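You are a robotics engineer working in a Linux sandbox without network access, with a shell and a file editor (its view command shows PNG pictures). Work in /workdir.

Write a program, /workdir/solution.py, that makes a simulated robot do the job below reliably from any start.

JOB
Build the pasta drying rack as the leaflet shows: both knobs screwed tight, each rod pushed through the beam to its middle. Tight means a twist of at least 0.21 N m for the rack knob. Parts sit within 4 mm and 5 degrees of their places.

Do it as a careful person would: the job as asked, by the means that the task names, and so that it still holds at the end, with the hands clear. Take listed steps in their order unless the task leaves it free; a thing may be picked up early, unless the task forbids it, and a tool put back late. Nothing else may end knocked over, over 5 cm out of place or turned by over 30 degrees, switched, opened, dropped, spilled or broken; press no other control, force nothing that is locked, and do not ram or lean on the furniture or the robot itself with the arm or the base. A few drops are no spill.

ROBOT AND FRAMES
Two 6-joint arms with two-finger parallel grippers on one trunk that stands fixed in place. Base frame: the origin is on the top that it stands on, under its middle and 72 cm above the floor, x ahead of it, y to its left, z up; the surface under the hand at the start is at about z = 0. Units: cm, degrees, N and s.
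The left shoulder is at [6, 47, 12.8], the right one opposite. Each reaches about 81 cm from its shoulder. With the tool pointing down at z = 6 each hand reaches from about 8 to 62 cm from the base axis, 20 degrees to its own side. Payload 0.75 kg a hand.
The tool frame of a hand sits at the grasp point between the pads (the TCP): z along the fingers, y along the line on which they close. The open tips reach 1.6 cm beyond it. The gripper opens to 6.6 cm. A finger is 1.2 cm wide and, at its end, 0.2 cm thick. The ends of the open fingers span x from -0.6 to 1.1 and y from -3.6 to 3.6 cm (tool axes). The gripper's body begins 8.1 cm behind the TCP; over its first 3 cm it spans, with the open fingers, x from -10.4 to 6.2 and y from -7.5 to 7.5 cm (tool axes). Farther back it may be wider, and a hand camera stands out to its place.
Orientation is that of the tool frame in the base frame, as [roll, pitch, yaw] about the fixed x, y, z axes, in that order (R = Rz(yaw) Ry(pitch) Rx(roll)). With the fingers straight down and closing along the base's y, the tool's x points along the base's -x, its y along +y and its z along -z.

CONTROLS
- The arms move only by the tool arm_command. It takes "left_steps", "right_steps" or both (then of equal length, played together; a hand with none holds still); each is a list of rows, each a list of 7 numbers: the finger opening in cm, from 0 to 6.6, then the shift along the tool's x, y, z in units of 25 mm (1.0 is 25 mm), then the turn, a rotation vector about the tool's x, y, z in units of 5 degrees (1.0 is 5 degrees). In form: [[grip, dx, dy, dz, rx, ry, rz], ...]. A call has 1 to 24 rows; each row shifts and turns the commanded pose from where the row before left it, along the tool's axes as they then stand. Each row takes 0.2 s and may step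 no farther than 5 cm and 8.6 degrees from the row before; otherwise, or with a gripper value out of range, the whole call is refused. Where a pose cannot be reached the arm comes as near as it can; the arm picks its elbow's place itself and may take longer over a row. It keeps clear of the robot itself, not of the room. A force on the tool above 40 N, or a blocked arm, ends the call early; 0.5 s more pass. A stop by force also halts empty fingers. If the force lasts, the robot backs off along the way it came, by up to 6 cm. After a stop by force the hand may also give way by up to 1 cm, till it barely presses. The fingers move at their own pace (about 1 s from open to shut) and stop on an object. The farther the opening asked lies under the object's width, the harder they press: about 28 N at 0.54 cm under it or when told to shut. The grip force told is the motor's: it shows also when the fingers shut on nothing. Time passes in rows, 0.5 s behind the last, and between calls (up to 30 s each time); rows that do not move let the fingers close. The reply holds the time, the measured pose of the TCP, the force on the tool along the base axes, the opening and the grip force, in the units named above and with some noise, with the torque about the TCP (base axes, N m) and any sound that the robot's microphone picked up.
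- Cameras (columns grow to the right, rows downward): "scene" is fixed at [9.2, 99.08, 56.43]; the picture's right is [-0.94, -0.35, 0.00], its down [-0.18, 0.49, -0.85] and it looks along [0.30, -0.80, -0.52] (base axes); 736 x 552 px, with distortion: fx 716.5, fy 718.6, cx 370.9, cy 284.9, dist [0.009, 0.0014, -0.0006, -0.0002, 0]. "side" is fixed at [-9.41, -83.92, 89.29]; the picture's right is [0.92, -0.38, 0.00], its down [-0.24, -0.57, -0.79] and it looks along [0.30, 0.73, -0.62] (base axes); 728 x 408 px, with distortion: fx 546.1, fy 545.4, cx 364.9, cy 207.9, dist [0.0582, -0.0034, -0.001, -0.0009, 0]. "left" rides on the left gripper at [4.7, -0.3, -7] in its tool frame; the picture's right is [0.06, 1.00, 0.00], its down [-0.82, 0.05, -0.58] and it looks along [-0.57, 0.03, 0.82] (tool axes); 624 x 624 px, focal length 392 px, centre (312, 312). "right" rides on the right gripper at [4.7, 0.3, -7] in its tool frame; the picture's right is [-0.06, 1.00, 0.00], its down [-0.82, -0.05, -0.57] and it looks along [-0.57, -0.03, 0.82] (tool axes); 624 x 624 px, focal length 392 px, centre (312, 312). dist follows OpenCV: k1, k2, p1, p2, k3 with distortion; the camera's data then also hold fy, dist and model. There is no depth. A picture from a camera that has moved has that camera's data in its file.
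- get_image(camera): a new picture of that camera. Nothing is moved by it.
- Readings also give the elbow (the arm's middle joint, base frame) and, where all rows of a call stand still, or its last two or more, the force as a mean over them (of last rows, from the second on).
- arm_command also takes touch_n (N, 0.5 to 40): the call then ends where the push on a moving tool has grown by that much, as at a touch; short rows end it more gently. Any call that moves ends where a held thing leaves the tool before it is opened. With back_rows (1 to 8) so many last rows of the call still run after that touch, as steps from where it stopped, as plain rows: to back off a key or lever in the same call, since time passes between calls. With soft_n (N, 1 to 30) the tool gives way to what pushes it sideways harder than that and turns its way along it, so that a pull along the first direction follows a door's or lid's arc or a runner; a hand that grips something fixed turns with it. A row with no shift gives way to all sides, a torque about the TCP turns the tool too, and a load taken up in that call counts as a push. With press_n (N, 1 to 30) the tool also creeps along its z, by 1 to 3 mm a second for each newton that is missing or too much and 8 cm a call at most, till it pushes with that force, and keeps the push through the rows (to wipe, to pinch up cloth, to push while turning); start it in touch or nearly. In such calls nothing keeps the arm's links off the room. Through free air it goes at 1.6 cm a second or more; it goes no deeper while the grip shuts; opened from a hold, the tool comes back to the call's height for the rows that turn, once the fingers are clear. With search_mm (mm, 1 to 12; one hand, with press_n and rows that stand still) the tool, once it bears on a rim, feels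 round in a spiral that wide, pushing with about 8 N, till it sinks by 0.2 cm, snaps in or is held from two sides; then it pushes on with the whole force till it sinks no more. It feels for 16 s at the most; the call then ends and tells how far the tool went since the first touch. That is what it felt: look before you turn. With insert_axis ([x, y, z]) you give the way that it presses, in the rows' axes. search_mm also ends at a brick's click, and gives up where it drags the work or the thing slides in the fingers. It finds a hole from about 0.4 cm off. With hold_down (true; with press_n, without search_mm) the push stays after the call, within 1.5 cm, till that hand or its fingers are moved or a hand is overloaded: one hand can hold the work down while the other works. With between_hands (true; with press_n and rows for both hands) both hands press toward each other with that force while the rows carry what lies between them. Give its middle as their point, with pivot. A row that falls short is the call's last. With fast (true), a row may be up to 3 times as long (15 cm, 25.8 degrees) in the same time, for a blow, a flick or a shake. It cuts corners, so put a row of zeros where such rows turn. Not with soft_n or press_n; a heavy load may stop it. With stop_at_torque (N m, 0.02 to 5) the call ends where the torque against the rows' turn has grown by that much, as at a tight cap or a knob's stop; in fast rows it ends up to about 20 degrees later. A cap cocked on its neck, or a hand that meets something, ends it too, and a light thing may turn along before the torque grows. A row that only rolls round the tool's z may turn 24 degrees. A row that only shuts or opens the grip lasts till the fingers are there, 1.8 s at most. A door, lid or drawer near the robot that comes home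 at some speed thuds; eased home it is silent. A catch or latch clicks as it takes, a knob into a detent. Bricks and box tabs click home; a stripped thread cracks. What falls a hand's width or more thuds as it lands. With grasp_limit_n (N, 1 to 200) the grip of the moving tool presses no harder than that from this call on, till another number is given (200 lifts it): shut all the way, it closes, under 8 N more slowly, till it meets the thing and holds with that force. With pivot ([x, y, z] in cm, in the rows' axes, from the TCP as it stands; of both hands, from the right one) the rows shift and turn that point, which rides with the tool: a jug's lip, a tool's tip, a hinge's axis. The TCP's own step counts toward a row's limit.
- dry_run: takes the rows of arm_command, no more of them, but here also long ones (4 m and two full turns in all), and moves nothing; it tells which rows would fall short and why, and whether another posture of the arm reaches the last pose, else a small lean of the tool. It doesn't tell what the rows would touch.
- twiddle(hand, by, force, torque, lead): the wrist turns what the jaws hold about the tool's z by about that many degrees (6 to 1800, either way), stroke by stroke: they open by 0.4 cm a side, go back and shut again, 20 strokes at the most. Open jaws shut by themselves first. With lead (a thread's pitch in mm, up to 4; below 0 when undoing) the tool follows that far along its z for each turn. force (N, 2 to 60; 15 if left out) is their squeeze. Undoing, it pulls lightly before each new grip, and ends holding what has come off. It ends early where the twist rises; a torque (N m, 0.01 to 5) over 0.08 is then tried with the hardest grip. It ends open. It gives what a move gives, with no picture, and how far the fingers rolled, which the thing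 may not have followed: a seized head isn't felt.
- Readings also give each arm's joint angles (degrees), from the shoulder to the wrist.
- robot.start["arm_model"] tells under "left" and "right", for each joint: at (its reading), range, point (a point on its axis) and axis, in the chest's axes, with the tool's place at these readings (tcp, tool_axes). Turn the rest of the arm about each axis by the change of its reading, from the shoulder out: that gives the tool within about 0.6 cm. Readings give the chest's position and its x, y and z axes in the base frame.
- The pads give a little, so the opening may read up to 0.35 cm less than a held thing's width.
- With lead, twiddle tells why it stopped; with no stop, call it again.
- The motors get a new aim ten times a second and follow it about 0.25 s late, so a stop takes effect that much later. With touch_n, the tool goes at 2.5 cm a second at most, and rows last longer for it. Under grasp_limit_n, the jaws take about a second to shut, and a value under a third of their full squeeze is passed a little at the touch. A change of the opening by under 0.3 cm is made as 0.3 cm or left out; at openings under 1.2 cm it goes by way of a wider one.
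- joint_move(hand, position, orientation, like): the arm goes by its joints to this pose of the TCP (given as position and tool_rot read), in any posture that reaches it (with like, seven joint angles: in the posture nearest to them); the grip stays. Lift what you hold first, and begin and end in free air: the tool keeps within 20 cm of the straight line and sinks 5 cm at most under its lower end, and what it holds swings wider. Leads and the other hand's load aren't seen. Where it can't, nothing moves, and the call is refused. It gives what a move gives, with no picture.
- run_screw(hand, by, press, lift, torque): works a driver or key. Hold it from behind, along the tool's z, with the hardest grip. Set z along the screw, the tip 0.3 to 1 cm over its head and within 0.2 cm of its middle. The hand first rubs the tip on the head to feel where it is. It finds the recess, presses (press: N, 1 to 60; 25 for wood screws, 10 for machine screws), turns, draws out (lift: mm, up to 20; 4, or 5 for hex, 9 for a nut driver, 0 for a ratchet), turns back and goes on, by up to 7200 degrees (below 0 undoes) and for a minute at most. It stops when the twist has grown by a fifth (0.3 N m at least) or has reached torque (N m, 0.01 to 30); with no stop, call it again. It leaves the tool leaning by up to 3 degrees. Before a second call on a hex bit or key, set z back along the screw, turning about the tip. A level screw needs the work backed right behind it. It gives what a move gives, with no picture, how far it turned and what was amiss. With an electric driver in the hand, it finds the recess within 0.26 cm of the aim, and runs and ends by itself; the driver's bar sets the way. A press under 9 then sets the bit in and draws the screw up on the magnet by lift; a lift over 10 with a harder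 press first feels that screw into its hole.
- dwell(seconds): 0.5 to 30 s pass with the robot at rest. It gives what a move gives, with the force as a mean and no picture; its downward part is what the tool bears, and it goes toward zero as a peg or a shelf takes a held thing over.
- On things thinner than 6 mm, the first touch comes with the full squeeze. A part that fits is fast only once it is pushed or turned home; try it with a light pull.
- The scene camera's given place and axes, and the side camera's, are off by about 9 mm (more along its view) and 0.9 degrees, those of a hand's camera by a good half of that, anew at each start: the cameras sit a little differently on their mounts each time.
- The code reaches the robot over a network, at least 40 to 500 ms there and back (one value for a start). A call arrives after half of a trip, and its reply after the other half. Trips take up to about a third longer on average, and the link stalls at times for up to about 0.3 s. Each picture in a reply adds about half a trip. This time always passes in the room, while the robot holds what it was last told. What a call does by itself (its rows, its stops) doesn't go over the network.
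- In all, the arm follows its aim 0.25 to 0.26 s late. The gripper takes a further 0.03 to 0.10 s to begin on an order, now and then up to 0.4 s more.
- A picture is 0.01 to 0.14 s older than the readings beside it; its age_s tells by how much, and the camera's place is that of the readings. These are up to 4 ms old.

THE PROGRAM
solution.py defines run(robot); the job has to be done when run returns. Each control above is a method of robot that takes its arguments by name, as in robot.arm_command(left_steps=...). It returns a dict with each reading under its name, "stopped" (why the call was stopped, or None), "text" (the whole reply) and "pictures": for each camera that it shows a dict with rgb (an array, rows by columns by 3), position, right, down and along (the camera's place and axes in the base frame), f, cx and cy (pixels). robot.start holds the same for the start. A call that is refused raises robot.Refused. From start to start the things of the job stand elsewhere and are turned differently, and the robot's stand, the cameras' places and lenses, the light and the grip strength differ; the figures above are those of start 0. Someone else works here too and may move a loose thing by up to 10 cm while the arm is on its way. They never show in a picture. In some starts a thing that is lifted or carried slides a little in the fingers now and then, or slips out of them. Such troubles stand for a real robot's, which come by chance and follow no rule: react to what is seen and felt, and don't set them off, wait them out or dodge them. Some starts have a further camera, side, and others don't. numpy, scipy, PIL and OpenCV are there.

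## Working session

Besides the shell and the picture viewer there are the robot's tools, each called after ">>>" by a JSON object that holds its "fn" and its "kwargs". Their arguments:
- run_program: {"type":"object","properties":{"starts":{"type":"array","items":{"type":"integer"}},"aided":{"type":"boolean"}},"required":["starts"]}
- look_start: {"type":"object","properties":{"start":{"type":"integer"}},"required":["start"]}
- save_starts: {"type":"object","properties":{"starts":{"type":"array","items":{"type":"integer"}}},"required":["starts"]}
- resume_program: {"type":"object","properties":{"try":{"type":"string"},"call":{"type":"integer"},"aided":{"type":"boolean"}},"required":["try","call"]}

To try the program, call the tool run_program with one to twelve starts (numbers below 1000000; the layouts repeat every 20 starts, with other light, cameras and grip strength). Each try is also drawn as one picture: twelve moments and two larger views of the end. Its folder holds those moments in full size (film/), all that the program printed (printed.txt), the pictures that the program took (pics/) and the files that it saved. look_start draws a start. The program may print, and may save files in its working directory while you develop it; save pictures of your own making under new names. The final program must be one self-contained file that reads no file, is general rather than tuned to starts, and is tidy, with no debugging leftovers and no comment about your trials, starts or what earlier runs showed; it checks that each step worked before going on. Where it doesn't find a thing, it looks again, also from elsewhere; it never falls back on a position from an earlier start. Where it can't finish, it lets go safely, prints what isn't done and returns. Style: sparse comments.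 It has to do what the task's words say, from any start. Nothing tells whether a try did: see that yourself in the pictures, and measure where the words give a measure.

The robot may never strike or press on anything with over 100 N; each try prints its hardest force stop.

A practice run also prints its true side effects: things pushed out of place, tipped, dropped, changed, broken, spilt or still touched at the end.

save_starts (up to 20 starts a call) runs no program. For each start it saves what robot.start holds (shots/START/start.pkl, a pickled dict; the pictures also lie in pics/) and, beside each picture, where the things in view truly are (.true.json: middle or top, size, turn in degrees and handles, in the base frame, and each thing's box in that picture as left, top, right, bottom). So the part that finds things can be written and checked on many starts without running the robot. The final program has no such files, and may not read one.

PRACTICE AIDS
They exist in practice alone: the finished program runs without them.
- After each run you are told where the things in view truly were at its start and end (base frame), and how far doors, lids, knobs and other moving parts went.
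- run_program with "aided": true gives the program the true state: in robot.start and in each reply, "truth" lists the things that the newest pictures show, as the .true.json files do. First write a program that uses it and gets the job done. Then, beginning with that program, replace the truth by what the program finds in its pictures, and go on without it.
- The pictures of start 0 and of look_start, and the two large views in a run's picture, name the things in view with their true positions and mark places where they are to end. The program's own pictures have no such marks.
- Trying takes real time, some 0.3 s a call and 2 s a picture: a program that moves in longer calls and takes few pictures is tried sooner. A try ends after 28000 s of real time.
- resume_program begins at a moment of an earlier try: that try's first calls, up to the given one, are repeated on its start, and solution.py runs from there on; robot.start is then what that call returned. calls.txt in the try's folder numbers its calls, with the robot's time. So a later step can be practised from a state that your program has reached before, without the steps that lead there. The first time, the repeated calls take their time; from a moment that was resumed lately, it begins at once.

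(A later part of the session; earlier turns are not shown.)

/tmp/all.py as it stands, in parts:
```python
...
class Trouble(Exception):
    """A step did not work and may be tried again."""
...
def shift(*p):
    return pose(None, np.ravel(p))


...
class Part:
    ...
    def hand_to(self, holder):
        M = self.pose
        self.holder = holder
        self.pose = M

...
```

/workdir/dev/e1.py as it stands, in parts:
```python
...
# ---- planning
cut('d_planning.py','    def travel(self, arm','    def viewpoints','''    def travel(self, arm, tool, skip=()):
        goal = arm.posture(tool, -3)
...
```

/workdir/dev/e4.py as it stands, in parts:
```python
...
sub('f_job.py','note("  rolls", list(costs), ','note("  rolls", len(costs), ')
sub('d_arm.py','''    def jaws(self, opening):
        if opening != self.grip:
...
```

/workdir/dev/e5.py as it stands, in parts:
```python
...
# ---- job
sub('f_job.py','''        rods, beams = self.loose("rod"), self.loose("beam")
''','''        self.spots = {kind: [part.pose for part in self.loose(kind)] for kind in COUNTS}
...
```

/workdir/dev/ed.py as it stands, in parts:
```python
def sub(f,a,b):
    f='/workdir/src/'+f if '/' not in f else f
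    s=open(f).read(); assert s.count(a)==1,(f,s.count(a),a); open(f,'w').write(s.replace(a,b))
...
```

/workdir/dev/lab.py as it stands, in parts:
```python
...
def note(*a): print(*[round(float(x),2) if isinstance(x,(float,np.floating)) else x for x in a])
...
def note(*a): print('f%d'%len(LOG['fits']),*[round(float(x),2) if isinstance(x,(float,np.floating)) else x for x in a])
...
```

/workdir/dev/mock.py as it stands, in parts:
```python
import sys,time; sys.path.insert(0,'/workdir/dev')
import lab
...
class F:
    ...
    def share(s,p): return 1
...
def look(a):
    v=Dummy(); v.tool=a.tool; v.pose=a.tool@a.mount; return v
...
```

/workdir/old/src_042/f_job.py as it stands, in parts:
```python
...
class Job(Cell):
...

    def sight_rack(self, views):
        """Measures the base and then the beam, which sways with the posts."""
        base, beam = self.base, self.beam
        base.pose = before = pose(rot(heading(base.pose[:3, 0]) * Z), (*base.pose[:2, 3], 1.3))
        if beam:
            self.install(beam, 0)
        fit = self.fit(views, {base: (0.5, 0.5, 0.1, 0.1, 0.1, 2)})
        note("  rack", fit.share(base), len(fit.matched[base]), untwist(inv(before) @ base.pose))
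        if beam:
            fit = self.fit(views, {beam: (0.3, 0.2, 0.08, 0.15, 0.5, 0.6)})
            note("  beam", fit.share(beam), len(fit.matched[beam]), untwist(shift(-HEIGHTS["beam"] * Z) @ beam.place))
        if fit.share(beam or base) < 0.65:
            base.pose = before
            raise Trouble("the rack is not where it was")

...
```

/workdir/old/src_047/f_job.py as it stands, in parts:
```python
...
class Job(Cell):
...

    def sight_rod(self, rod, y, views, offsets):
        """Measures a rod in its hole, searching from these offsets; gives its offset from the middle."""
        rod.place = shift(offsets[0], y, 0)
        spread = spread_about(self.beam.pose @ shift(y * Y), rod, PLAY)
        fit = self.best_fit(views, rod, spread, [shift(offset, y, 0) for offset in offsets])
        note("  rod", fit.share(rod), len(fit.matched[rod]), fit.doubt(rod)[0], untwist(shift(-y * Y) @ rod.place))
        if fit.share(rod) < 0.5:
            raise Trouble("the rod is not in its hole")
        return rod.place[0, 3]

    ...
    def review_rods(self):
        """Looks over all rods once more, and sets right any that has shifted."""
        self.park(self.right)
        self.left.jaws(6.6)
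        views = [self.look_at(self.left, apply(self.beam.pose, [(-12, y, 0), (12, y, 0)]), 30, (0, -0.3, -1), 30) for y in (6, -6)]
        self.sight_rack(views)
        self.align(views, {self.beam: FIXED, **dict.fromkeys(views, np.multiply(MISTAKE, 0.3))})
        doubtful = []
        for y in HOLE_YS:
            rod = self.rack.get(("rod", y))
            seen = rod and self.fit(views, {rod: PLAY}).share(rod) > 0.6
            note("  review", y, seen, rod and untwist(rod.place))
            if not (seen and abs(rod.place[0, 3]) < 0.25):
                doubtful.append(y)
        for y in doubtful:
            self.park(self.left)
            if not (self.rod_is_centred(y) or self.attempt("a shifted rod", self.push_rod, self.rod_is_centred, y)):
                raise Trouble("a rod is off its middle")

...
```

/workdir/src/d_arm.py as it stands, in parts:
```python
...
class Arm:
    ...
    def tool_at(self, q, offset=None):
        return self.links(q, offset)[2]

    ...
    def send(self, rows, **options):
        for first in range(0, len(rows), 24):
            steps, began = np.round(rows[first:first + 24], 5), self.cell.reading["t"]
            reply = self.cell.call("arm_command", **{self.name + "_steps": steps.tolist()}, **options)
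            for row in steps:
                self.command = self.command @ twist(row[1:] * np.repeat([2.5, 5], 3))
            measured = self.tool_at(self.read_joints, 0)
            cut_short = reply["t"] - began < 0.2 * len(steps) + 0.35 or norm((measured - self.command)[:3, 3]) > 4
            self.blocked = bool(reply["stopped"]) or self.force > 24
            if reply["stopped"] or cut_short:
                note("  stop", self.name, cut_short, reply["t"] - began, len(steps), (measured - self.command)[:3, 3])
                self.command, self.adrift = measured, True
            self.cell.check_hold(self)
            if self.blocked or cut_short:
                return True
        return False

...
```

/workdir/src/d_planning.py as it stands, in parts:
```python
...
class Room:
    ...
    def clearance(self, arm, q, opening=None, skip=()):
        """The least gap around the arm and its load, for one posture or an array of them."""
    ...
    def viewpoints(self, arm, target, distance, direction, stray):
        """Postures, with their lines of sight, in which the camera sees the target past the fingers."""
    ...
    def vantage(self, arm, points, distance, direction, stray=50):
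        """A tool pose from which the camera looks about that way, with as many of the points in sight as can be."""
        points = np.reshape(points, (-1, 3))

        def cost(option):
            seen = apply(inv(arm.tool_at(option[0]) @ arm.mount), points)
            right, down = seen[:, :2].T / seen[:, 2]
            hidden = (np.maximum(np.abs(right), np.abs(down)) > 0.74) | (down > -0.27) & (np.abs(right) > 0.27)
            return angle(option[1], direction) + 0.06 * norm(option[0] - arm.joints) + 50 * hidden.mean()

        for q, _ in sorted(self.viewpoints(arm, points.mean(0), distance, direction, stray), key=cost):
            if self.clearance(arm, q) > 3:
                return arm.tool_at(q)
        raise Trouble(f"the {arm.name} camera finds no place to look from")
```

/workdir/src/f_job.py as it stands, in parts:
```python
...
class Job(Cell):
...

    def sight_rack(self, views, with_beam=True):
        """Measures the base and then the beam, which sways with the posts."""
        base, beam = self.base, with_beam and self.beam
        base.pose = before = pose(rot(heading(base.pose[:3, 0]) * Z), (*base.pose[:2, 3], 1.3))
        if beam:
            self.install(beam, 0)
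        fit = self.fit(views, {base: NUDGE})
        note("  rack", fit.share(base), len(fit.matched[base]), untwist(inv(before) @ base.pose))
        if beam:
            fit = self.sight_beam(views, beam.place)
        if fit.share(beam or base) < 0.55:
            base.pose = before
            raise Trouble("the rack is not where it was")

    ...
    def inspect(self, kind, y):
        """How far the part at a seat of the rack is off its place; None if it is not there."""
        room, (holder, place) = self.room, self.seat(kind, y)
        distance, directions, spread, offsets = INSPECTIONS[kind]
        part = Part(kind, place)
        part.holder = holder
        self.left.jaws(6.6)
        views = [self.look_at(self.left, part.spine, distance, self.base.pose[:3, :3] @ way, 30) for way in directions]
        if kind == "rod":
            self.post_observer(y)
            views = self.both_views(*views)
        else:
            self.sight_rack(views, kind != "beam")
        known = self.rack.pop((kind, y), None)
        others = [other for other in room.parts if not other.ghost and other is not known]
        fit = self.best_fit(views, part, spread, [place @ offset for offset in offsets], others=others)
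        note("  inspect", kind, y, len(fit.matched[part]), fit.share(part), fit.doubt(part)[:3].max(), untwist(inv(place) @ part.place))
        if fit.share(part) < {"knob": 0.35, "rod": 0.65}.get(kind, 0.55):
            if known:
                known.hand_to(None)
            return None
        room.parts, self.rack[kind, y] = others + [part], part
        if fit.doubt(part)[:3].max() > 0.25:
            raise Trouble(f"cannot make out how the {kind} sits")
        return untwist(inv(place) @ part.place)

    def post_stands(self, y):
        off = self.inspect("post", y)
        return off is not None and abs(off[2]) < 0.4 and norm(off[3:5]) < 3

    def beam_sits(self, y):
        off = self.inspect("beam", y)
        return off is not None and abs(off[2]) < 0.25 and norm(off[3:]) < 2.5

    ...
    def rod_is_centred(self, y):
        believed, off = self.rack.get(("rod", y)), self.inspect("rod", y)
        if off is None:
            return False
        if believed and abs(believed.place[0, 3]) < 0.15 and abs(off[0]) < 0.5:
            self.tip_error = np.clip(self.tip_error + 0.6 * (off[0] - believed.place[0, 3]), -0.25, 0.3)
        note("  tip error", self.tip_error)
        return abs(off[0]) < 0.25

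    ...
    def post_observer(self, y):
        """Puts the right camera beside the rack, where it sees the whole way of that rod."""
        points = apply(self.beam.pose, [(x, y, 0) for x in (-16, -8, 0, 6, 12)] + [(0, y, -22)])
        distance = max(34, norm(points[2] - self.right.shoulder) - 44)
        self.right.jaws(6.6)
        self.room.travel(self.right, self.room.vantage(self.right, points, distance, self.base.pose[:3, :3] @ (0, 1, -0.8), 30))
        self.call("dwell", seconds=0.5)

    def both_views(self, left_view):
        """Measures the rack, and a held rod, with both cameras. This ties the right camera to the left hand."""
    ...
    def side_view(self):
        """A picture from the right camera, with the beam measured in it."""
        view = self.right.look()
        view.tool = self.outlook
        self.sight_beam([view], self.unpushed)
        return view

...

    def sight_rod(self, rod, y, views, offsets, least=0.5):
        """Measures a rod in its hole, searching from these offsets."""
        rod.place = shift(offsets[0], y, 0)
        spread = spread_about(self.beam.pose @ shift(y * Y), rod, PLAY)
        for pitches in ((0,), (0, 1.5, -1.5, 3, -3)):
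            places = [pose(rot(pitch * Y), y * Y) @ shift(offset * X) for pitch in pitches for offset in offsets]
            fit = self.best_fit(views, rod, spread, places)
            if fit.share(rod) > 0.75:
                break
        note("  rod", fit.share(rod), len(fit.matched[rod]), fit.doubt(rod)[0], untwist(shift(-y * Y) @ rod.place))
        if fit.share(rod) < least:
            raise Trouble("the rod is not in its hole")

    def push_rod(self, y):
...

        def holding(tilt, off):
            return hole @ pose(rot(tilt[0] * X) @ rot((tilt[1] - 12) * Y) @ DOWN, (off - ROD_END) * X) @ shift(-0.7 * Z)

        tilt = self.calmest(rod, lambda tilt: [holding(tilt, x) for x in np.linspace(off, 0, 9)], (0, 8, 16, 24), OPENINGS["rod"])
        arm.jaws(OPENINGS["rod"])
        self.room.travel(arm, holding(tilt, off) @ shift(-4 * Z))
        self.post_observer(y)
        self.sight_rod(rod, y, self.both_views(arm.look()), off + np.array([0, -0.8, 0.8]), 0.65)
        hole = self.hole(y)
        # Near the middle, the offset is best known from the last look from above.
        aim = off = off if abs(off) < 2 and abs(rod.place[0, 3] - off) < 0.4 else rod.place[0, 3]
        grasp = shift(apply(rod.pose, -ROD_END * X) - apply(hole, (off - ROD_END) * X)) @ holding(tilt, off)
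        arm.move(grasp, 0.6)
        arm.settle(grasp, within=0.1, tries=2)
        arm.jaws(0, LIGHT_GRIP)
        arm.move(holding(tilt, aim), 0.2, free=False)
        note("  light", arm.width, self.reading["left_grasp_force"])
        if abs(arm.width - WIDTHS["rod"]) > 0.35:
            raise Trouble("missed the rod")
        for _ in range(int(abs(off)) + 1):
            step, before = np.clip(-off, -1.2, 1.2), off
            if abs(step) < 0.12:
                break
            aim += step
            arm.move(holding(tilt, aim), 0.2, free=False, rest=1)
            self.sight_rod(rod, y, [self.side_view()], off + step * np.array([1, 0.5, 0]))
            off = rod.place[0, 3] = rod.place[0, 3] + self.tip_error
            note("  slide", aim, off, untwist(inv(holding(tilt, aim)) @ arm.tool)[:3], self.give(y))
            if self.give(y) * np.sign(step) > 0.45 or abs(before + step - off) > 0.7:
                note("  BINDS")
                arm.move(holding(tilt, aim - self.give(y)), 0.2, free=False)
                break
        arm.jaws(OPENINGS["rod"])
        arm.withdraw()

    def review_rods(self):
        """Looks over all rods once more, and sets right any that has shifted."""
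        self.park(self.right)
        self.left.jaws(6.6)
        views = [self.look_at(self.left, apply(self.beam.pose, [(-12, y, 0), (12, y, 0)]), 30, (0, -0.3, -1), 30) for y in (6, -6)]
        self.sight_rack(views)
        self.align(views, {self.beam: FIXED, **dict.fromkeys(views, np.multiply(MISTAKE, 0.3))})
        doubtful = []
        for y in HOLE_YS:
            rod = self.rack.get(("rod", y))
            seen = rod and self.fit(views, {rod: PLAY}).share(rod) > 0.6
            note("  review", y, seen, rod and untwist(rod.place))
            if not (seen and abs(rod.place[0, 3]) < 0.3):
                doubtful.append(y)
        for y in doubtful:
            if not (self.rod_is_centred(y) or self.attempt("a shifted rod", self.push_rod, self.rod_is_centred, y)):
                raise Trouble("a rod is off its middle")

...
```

```bash
cd /workdir; cp -r src old/src_051; cat > /tmp/e.py <<'EOF'
import sys; sys.path.insert(0,'/workdir/dev')
from ed import *
f='f_job.py'
sub(f,'''    def sight_rack(self, views, with_beam=True):''','''    def sight_rack(self, views):''')
sub(f,'''base, beam = self.base, with_beam and self.beam''','''base, beam = self.base, self.beam''')
sub(f,'''        if kind == "rod":
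            self.post_observer(y)
            views = self.both_views(*views)
        else:
            self.sight_rack(views, kind != "beam")
        known = self.rack.pop((kind, y), None)
        others = [other for other in room.parts if not other.ghost and other is not known]
''','''        if kind == "rod":
            self.post_observer(y)
        if (kind, y) in self.rack:
            self.rack.pop((kind, y)).hand_to(None)
        if kind == "rod":
            views = self.both_views(*views)
        else:
            self.sight_rack(views)
        others = [other for other in room.parts if not other.ghost]
''')
sub(f,'''            if known:
                known.hand_to(None)
            return None''','''            return None''')
sub(f,'''return off is not None and abs(off[2]) < 0.4 and norm(off[3:5]) < 3''','''return off is not None and off[2] < 0.45 and norm(off[3:5]) < 3''')
sub(f,'''return off is not None and abs(off[2]) < 0.25 and norm(off[3:]) < 2.5''','''return off is not None and off[2] < 0.45 and norm(off[3:]) < 2.5''')
sub(f,'''        believed, off = self.rack.get(("rod", y)), self.inspect("rod", y)
        if off is None:
            return False
        if believed and abs(believed.place[0, 3]) < 0.15 and abs(off[0]) < 0.5:
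            self.tip_error = np.clip(self.tip_error + 0.6 * (off[0] - believed.place[0, 3]), -0.25, 0.3)
        note("  tip error", self.tip_error)
        return abs(off[0]) < 0.25''','''        believed = self.rack["rod", y].place[0, 3] if ("rod", y) in self.rack else np.inf
        off = self.inspect("rod", y)
        if off is None:
            return False
        if abs(believed) < 0.15 and abs(off[0]) < 0.5:
            self.tip_error = np.clip(self.tip_error + 0.6 * (off[0] - believed), -0.25, 0.3)
        note("  tip error", self.tip_error)
        return abs(off[0]) < 0.2''')
sub(f,'''    def sight_rod(self, rod, y, views, offsets, least=0.5):
        """Measures a rod in its hole, searching from these offsets."""''','''    def sight_rod(self, rod, y, views, offsets):
        """Measures a rod in its hole, searching from these offsets; tells whether it was made out."""''')
sub(f,'''        if fit.share(rod) < least:
            raise Trouble("the rod is not in its hole")
''','''        if fit.share(rod) < 0.6:
            rod.place = shift(offsets[0], y, 0)
        return fit.share(rod) >= 0.6
''')
sub(f,'''        self.sight_rod(rod, y, self.both_views(arm.look()), off + np.array([0, -0.8, 0.8]), 0.65)
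''','''        if not self.sight_rod(rod, y, self.both_views(arm.look()), off + np.array([0, -0.8, 0.8])):
            raise Trouble("the rod is not in its hole")
''')
sub(f,'''            self.sight_rod(rod, y, [self.side_view()], off + step * np.array([1, 0.5, 0]))
            off = rod.place[0, 3] = rod.place[0, 3] + self.tip_error
''','''            if self.sight_rod(rod, y, [self.side_view()], off + step * np.array([1, 0.5, 0])):
                rod.place[0, 3] += self.tip_error
            off = rod.place[0, 3]
''')
sub(f,'''if not (seen and abs(rod.place[0, 3]) < 0.3):''','''if not (seen and abs(rod.place[0, 3]) < 0.25):''')
sub('d_planning.py','''        for q, _ in sorted(self.viewpoints(arm, points.mean(0), distance, direction, stray), key=cost):
            if self.clearance(arm, q) > 3:
                return arm.tool_at(q)
''','''        for wider in (0, 15, 30):
            for q, _ in sorted(self.viewpoints(arm, points.mean(0), distance, direction, stray + wider), key=cost):
                if self.clearance(arm, q) > 3:
                    return arm.tool_at(q)
''')
sub('d_arm.py','''norm((measured - self.command)[:3, 3]) > 4''','''norm((measured - self.command)[:3, 3]) > 6''')
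EOF
python /tmp/e.py; cat dev/mock.py; cat dev/r.sh; cat dev/t38.py
```

```text
import sys,time; sys.path.insert(0,'/workdir/dev')
import lab
from lay import *
class F:
    matched=type('D',(dict,),{'__missing__':lambda s,k:[0]})()
    def share(s,p): return 1
    def doubt(s,p): return np.zeros(6)
def setq(a,q): a.joints=np.array(q); a.tool=a.tool_at(q)
def drive(a,path,*x,**k):
    c=a.cell; c.minslack=min(c.minslack,*map(a.slack,path)); setq(a,path[-1])
def jaws(a,o,*x):
    a.grip=o; a.width=o
    if o==0:
        near=min((p for p in a.cell.room.parts if p.kind!='base'),key=lambda p:box_distance(p.pose,p.half,np.r_[apply(a.tool,Z),0])); a.width=WIDTHS[near.kind]
def roll(a,d,s,**k):
    setq(a,a.joints+[0,0,0,0,0,d]); a.torque=.5; return 'stop_at_torque' in k
Arm.anchor=lambda a,*x:None; Job.review_rods=lambda c:None
def inspect(c,kind,y):
    holder,place=c.seat(kind,y); d,dirs,_,_=INSPECTIONS[kind]; c.left.jaws(6.6); p=Part(kind,holder.pose@place)
    for x in dirs:
        c.look_at(c.left,p.spine,d,c.base.pose[:3,:3]@x,30)
        e=angle((holder.pose@place)[:3,3]-(c.left.tool@c.left.mount)[:3,3],c.base.pose[:3,:3]@x)
        if e>25: c.log.append(f'{kind}{e:.0f}')
    if kind=="rod": c.post_observer(y)
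    return np.zeros(6)
Job.inspect=inspect
def look(a):
    v=Dummy(); v.tool=a.tool; v.pose=a.tool@a.mount; return v
Arm.drive=drive; Arm.jaws=jaws; Arm.look=look; Arm.roll=roll
Cell.find_stud=lambda *a:None; Cell.call=lambda *a,**k:None; Cell.fit=lambda *a,**k:F()
def survey(c): pass
Cell.align=lambda *a,**k:F()
Cell.survey=survey
def sight_rod(c,rod,y,views,offs,least=0):
    c.tip_error=0
    if len(views)==2 and EARLY: offs=[min(offs[0],EARLY)]
    rod.place=shift(offs[0],y,0); return rod.place[0,3]
Job.sight_rod=sight_rod; EARLY=0
po=Job.post_observer
def pob(c,y):
    po(c,y); cam=c.right.tool@c.right.mount; d=apply(c.beam.pose,y*Y)-cam[:3,3]; c.obs.append((norm(d),angle(d,c.base.pose[:3,:3]@(0,1,-.7))))
Job.post_observer=pob
offer=Job.offer
def of(c,r): c.log.append('H'); offer(c,r)
Job.offer=of
def n(*a):
    if a[0].strip() in('slide',) and np.ndim(a[1]): C.log.append(a[0].strip()[0]+' '.join(str(np.round(x,1)) for x in a[1:]))
    if a[0].strip()=='rolls': C.log.append('%s/%d'%(a[2],a[1]))
lab.note=n
for s in (map(int,sys.argv[1:]) if sys.argv[1:] else range(20)):
    c,T=world(s); C=c; c.log=[]; c.obs=[]; c.minslack=99; t0=time.time()
    for a in c.arms: setq(a,a.posture(HOMES[a.name]))
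    if len([p for p in c.room.parts if p.kind=='rod'])<7: print(s,'few parts',len(c.room.parts))
    for name,step,check,*w in c.steps():
        if name=='calibration': continue
        try: step(*w); assert not check or check(*w)
        except Trouble as e: c.log.append(f'FAIL {name}: {e}'); break
    print(s,'%.0fs'%(time.time()-t0),'slack %.0f'%c.minslack,np.max(c.obs or [(0,0)],0).round(),*c.log,flush=True)
#!/bin/bash
# usage: r.sh RUN  - one line of events per start
for d in $(ls -d /workdir/runs/$1_start* | sort -t t -k3 -n); do echo "--- ${d##*start}: $(grep -E "^(the |rod |calib|find|bring|a shifted|GAVE|CRASH|VERD|SOUND|real|Not done|The rack)|SLIP|blocked" $d/printed.txt | cut -c1-170 | uniq -c | sed 's/^ *1 //; s/^ *//' | head -${2:-9} | tr '\n' '|')"; done
import re,glob,sys,numpy as np
np.set_printoptions(suppress=True,linewidth=160,precision=2)
def nums(s): return [float(x) for x in re.findall(r'-?\d+\.?\d*(?:e-?\d+)?',s)]
R=[]
for d in sorted(sum([glob.glob(f'/workdir/runs/{r}_start*') for r in sys.argv[1:]],[])):
    L=open(d+'/printed.txt').read().split('\n'); V=[l for l in L if l.startswith('VERDICT')]
    if not V or '?' in V[0] or d.endswith('047_start41'): continue
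    T=nums(V[0].split('rods')[1].split('twists')[0]); rows={}; first={}; sl=None; rev={}; shifted=False
    for l in L:
        if 'the last look' in l: shifted=True
        if '  slide' in l and not l.split('slide')[1].strip().startswith('['): sl=nums(l.split('slide')[1])[1]
        if 'inspect rod' in l:
            n=nums(l.split('inspect rod')[1]); rows[n[0]]=(sl,n[4],shifted)
            if n[2]>.55 and abs(n[4])>.25: print(d[-7:],'y',n[0],'slide',sl,'inspect',n[4],'share',n[2],n[1])
        if '  review' in l: n=nums(l.split('review')[1]); rev[n[0]]=n[1]
    for t,y in zip(T,sorted(rows)[::-1]):
        if not rows[y][2]: R.append((y,t,rows[y][0],rows[y][1],rev[y]))
R=np.array(R)
print(len(R),'truth',R[:,1].mean().round(3),R[:,1].std().round(3))
for k,n in((2,'slide'),(3,'inspect'),(4,'review')): e=R[:,k]-R[:,1]; print(n,'mean',e.mean().round(3),'sd',e.std().round(3),'range',e.min().round(2),e.max().round(2),'by y',np.array([e[R[:,0]==y].mean() for y in sorted(set(R[:,0]))]))
e=R[:,3]-R[:,4]; print('insp-rev',e.mean(),e.std(),e.min(),e.max())
```

```bash
cd /workdir; sed -i 's/rod.place=shift(offs\[0\],y,0); return rod.place\[0,3\]/rod.place=shift(offs[0],y,0); return True/' dev/mock.py; (python dev/mock.py 0 2 4 6 8 10 12 14 16 18 > /tmp/m0.txt 2>&1 &) ; python dev/mock.py 1 3 5 7 9 11 13 15 17 19 > /tmp/m1.txt 2>&1; sleep 15; cat /tmp/m0.txt /tmp/m1.txt | cut -c1-60; grep -c FAIL /tmp/m0.txt /tmp/m1.txt; du -sh runs; df -h /workdir | tail -1
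```

```text
0 11s slack 1 [45.  3.] s[0. 5. 0.] 4.6 -90 (10, 0)/4 (10, 0
2 13s slack 0 [44.  4.] s[ 0. 16.  0.] 3.4 -90 (0, 0)/5 (0, 
4 13s slack 1 [46.  3.] s[ 0. 15.  0.] 2.1 -90 (-20, 0)/7 (-
6 14s slack 2 [44.  4.] s[0. 4. 0.] 3.5 -90 (10, 0)/4 (0, 0)
8 11s slack 1 [45.  4.] s[0.  3.5 0. ] 2.0 -90 (10, 0)/4 (10
10 18s slack 1 [40.  3.] s[ 0.  10.5  0. ] 2.1 -90 (0, 0)/5 
12 14s slack 1 [41.  5.] s[0. 4. 0.] 2.3 -90 (10, 0)/4 (10, 
14 12s slack 1 [47.  5.] s[0.  7.5 0. ] 1.7 -90 (10, 0)/4 (-
16 12s slack 3 [46.  3.] s[ 0. 15.  0.] 2.2 -90 (10, 0)/4 (0
18 11s slack 0 [48.  5.] (10, 0)/3 (-20, 0)/30 (10, 0)/5 (0,
1 12s slack 2 [52.  5.] (-10, 0)/4 (0, 0)/32 (0, 0)/4 (0, 0)
3 13s slack 3 [46.  3.] s[ 0.  16.5  0. ] 1.5 -90 (-10, 0)/7
5 14s slack 1 [42.  4.] s[0. 7. 0.] 4.2 -90 (10, 0)/4 (0, 0)
7 12s slack 1 [42.  3.] s[ 0. 12.  0.] 2.1 -90 (0, 0)/5 (0, 
9 13s slack 3 [42.  3.] s[ 0.  10.5  0. ] 3.2 -90 (10, 0)/4 
11 13s slack 3 [41.  3.] s[ 0. 13.  0.] 4.3 -90 (10, 0)/4 (1
13 16s slack 0 [41.  3.] s[ 0.  12.5  0. ] 2.6 -90 (10, 0)/5
15 13s slack 4 [42.  3.] s[0. 7. 0.] 6.9 -90 (0, 0)/5 (0, 0)
17 12s slack 2 [44.  3.] s[ 0. 11.  0.] 3.6 -90 (10, 0)/4 (0
19 17s slack 4 [40.  3.] s[ 0.  13.5  0. ] 4.7 -90 (0, 0)/5 
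/tmp/m0.txt:0
/tmp/m1.txt:0
14G	runs
/dev/vda        252G   16G   66G  19% /
```

```bash
cd /workdir; grep -n "note(" src/*.py | grep -v "^[^:]*:[0-9]*: *note(" ; python -c "import pyflakes" ; python -c "import pycodestyle"; ls runs | tail -15; ls runs/051_start57 | head -40
```

```text
src/e_cell.py:194:            if fallen: note("  try", kind, fit.share(part), fit.doubt(part)[:3], part.spine[[0, -1]].ravel())
048_start50
049_start50
050_start50
051_start49
051_start53
051_start54
051_start55
051_start56
051_start57
051_start58
051_start59
051_start61
051_start62
051_start63
051_start64
c0.pkl
c1.pkl
c2.pkl
c3.pkl
c4.pkl
calls.txt
film
film.png
fits.pkl
pics
printed.txt
solution.py
trace.txt
views.pklTraceback (most recent call last):
  File "<string>", line 1, in <module>
    import pyflakes
ModuleNotFoundError: No module named 'pyflakes'
Traceback (most recent call last):
  File "<string>", line 1, in <module>
    import pycodestyle
ModuleNotFoundError: No module named 'pycodestyle'
```

```bash
cd /workdir; cat > dev/build.py <<'EOF'
"Concatenates src into one file without the development notes, and lists unused names."
import ast, glob, re, sys
src=''.join(open(f).read() for f in sorted(glob.glob('/workdir/src/[a-y]_*.py')))
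lines=[l for l in src.split('\n') if not re.match(r'\s*(if \w+: )?note\(',l) and not l.rstrip().endswith('# dev')]
out='\n'.join(lines); tree=ast.parse(out)
open(sys.argv[1] if sys.argv[1:] else '/workdir/dev/final.py','w').write(out)
for fn in ast.walk(tree):
    if isinstance(fn,ast.FunctionDef):
        names=[n for n in ast.walk(fn) if isinstance(n,ast.Name)]
        loads={n.id for n in names if isinstance(n.ctx,ast.Load)}
        un={n.id for n in names if isinstance(n.ctx,ast.Store)}|{a.arg for a in fn.args.args}
        un-=loads|{'_','self'}
        if un: print('unused in',fn.name,un)
words=re.findall(r'\w+',out)
for n in ast.walk(tree):
    if isinstance(n,(ast.FunctionDef,ast.ClassDef)) and words.count(n.name)<2: print('unused def',n.name)
    if isinstance(n,ast.Attribute) and isinstance(n.ctx,ast.Store) and words.count(n.attr)<2: print('unused attr',n.attr)
for n in tree.body:
    if isinstance(n,ast.Assign):
        for t in ast.walk(n):
            if isinstance(t,ast.Name) and isinstance(t.ctx,ast.Store) and words.count(t.id)<2: print('unused const',t.id)
print(len(lines),'lines, longest',max(map(len,lines)),'note' in words)
EOF
python dev/build.py; grep -n "\.matched\|\.covariance" dev/final.py
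```

```text
unused in makeshift_grasps {'arm'}
unused in set_beam {'before', 'fit'}
unused in watch {'before', 'fit'}
unused def run
unused def rays
1766 lines, longest 136 False
391:                self.matched, self.tally = {p: [p.outline[:0]] for p in others}, {p: np.zeros(2) for p in others}
399:                    self.matched[member].append(rows[np.abs(error) < 1.0])
404:        self.matched = {p: np.vstack(rows) for p, rows in self.matched.items()}
406:        self.covariance = {thing: covariance[6 * i:6 * i + 6, 6 * i:6 * i + 6] for i, thing in enumerate(things)}
412:        return np.sqrt(np.diag(self.covariance[part]))
1025:            if fit.share(base) > 0.87 and fit.doubt(view)[3:].max() < 1.6 and np.sum(fit.matched[base][:, 13] == SOCKET) > 8:
1027:                covariance = 2 * fit.covariance[view] + np.diag(np.square([0.01] * 3 + [0.02] * 3))
```

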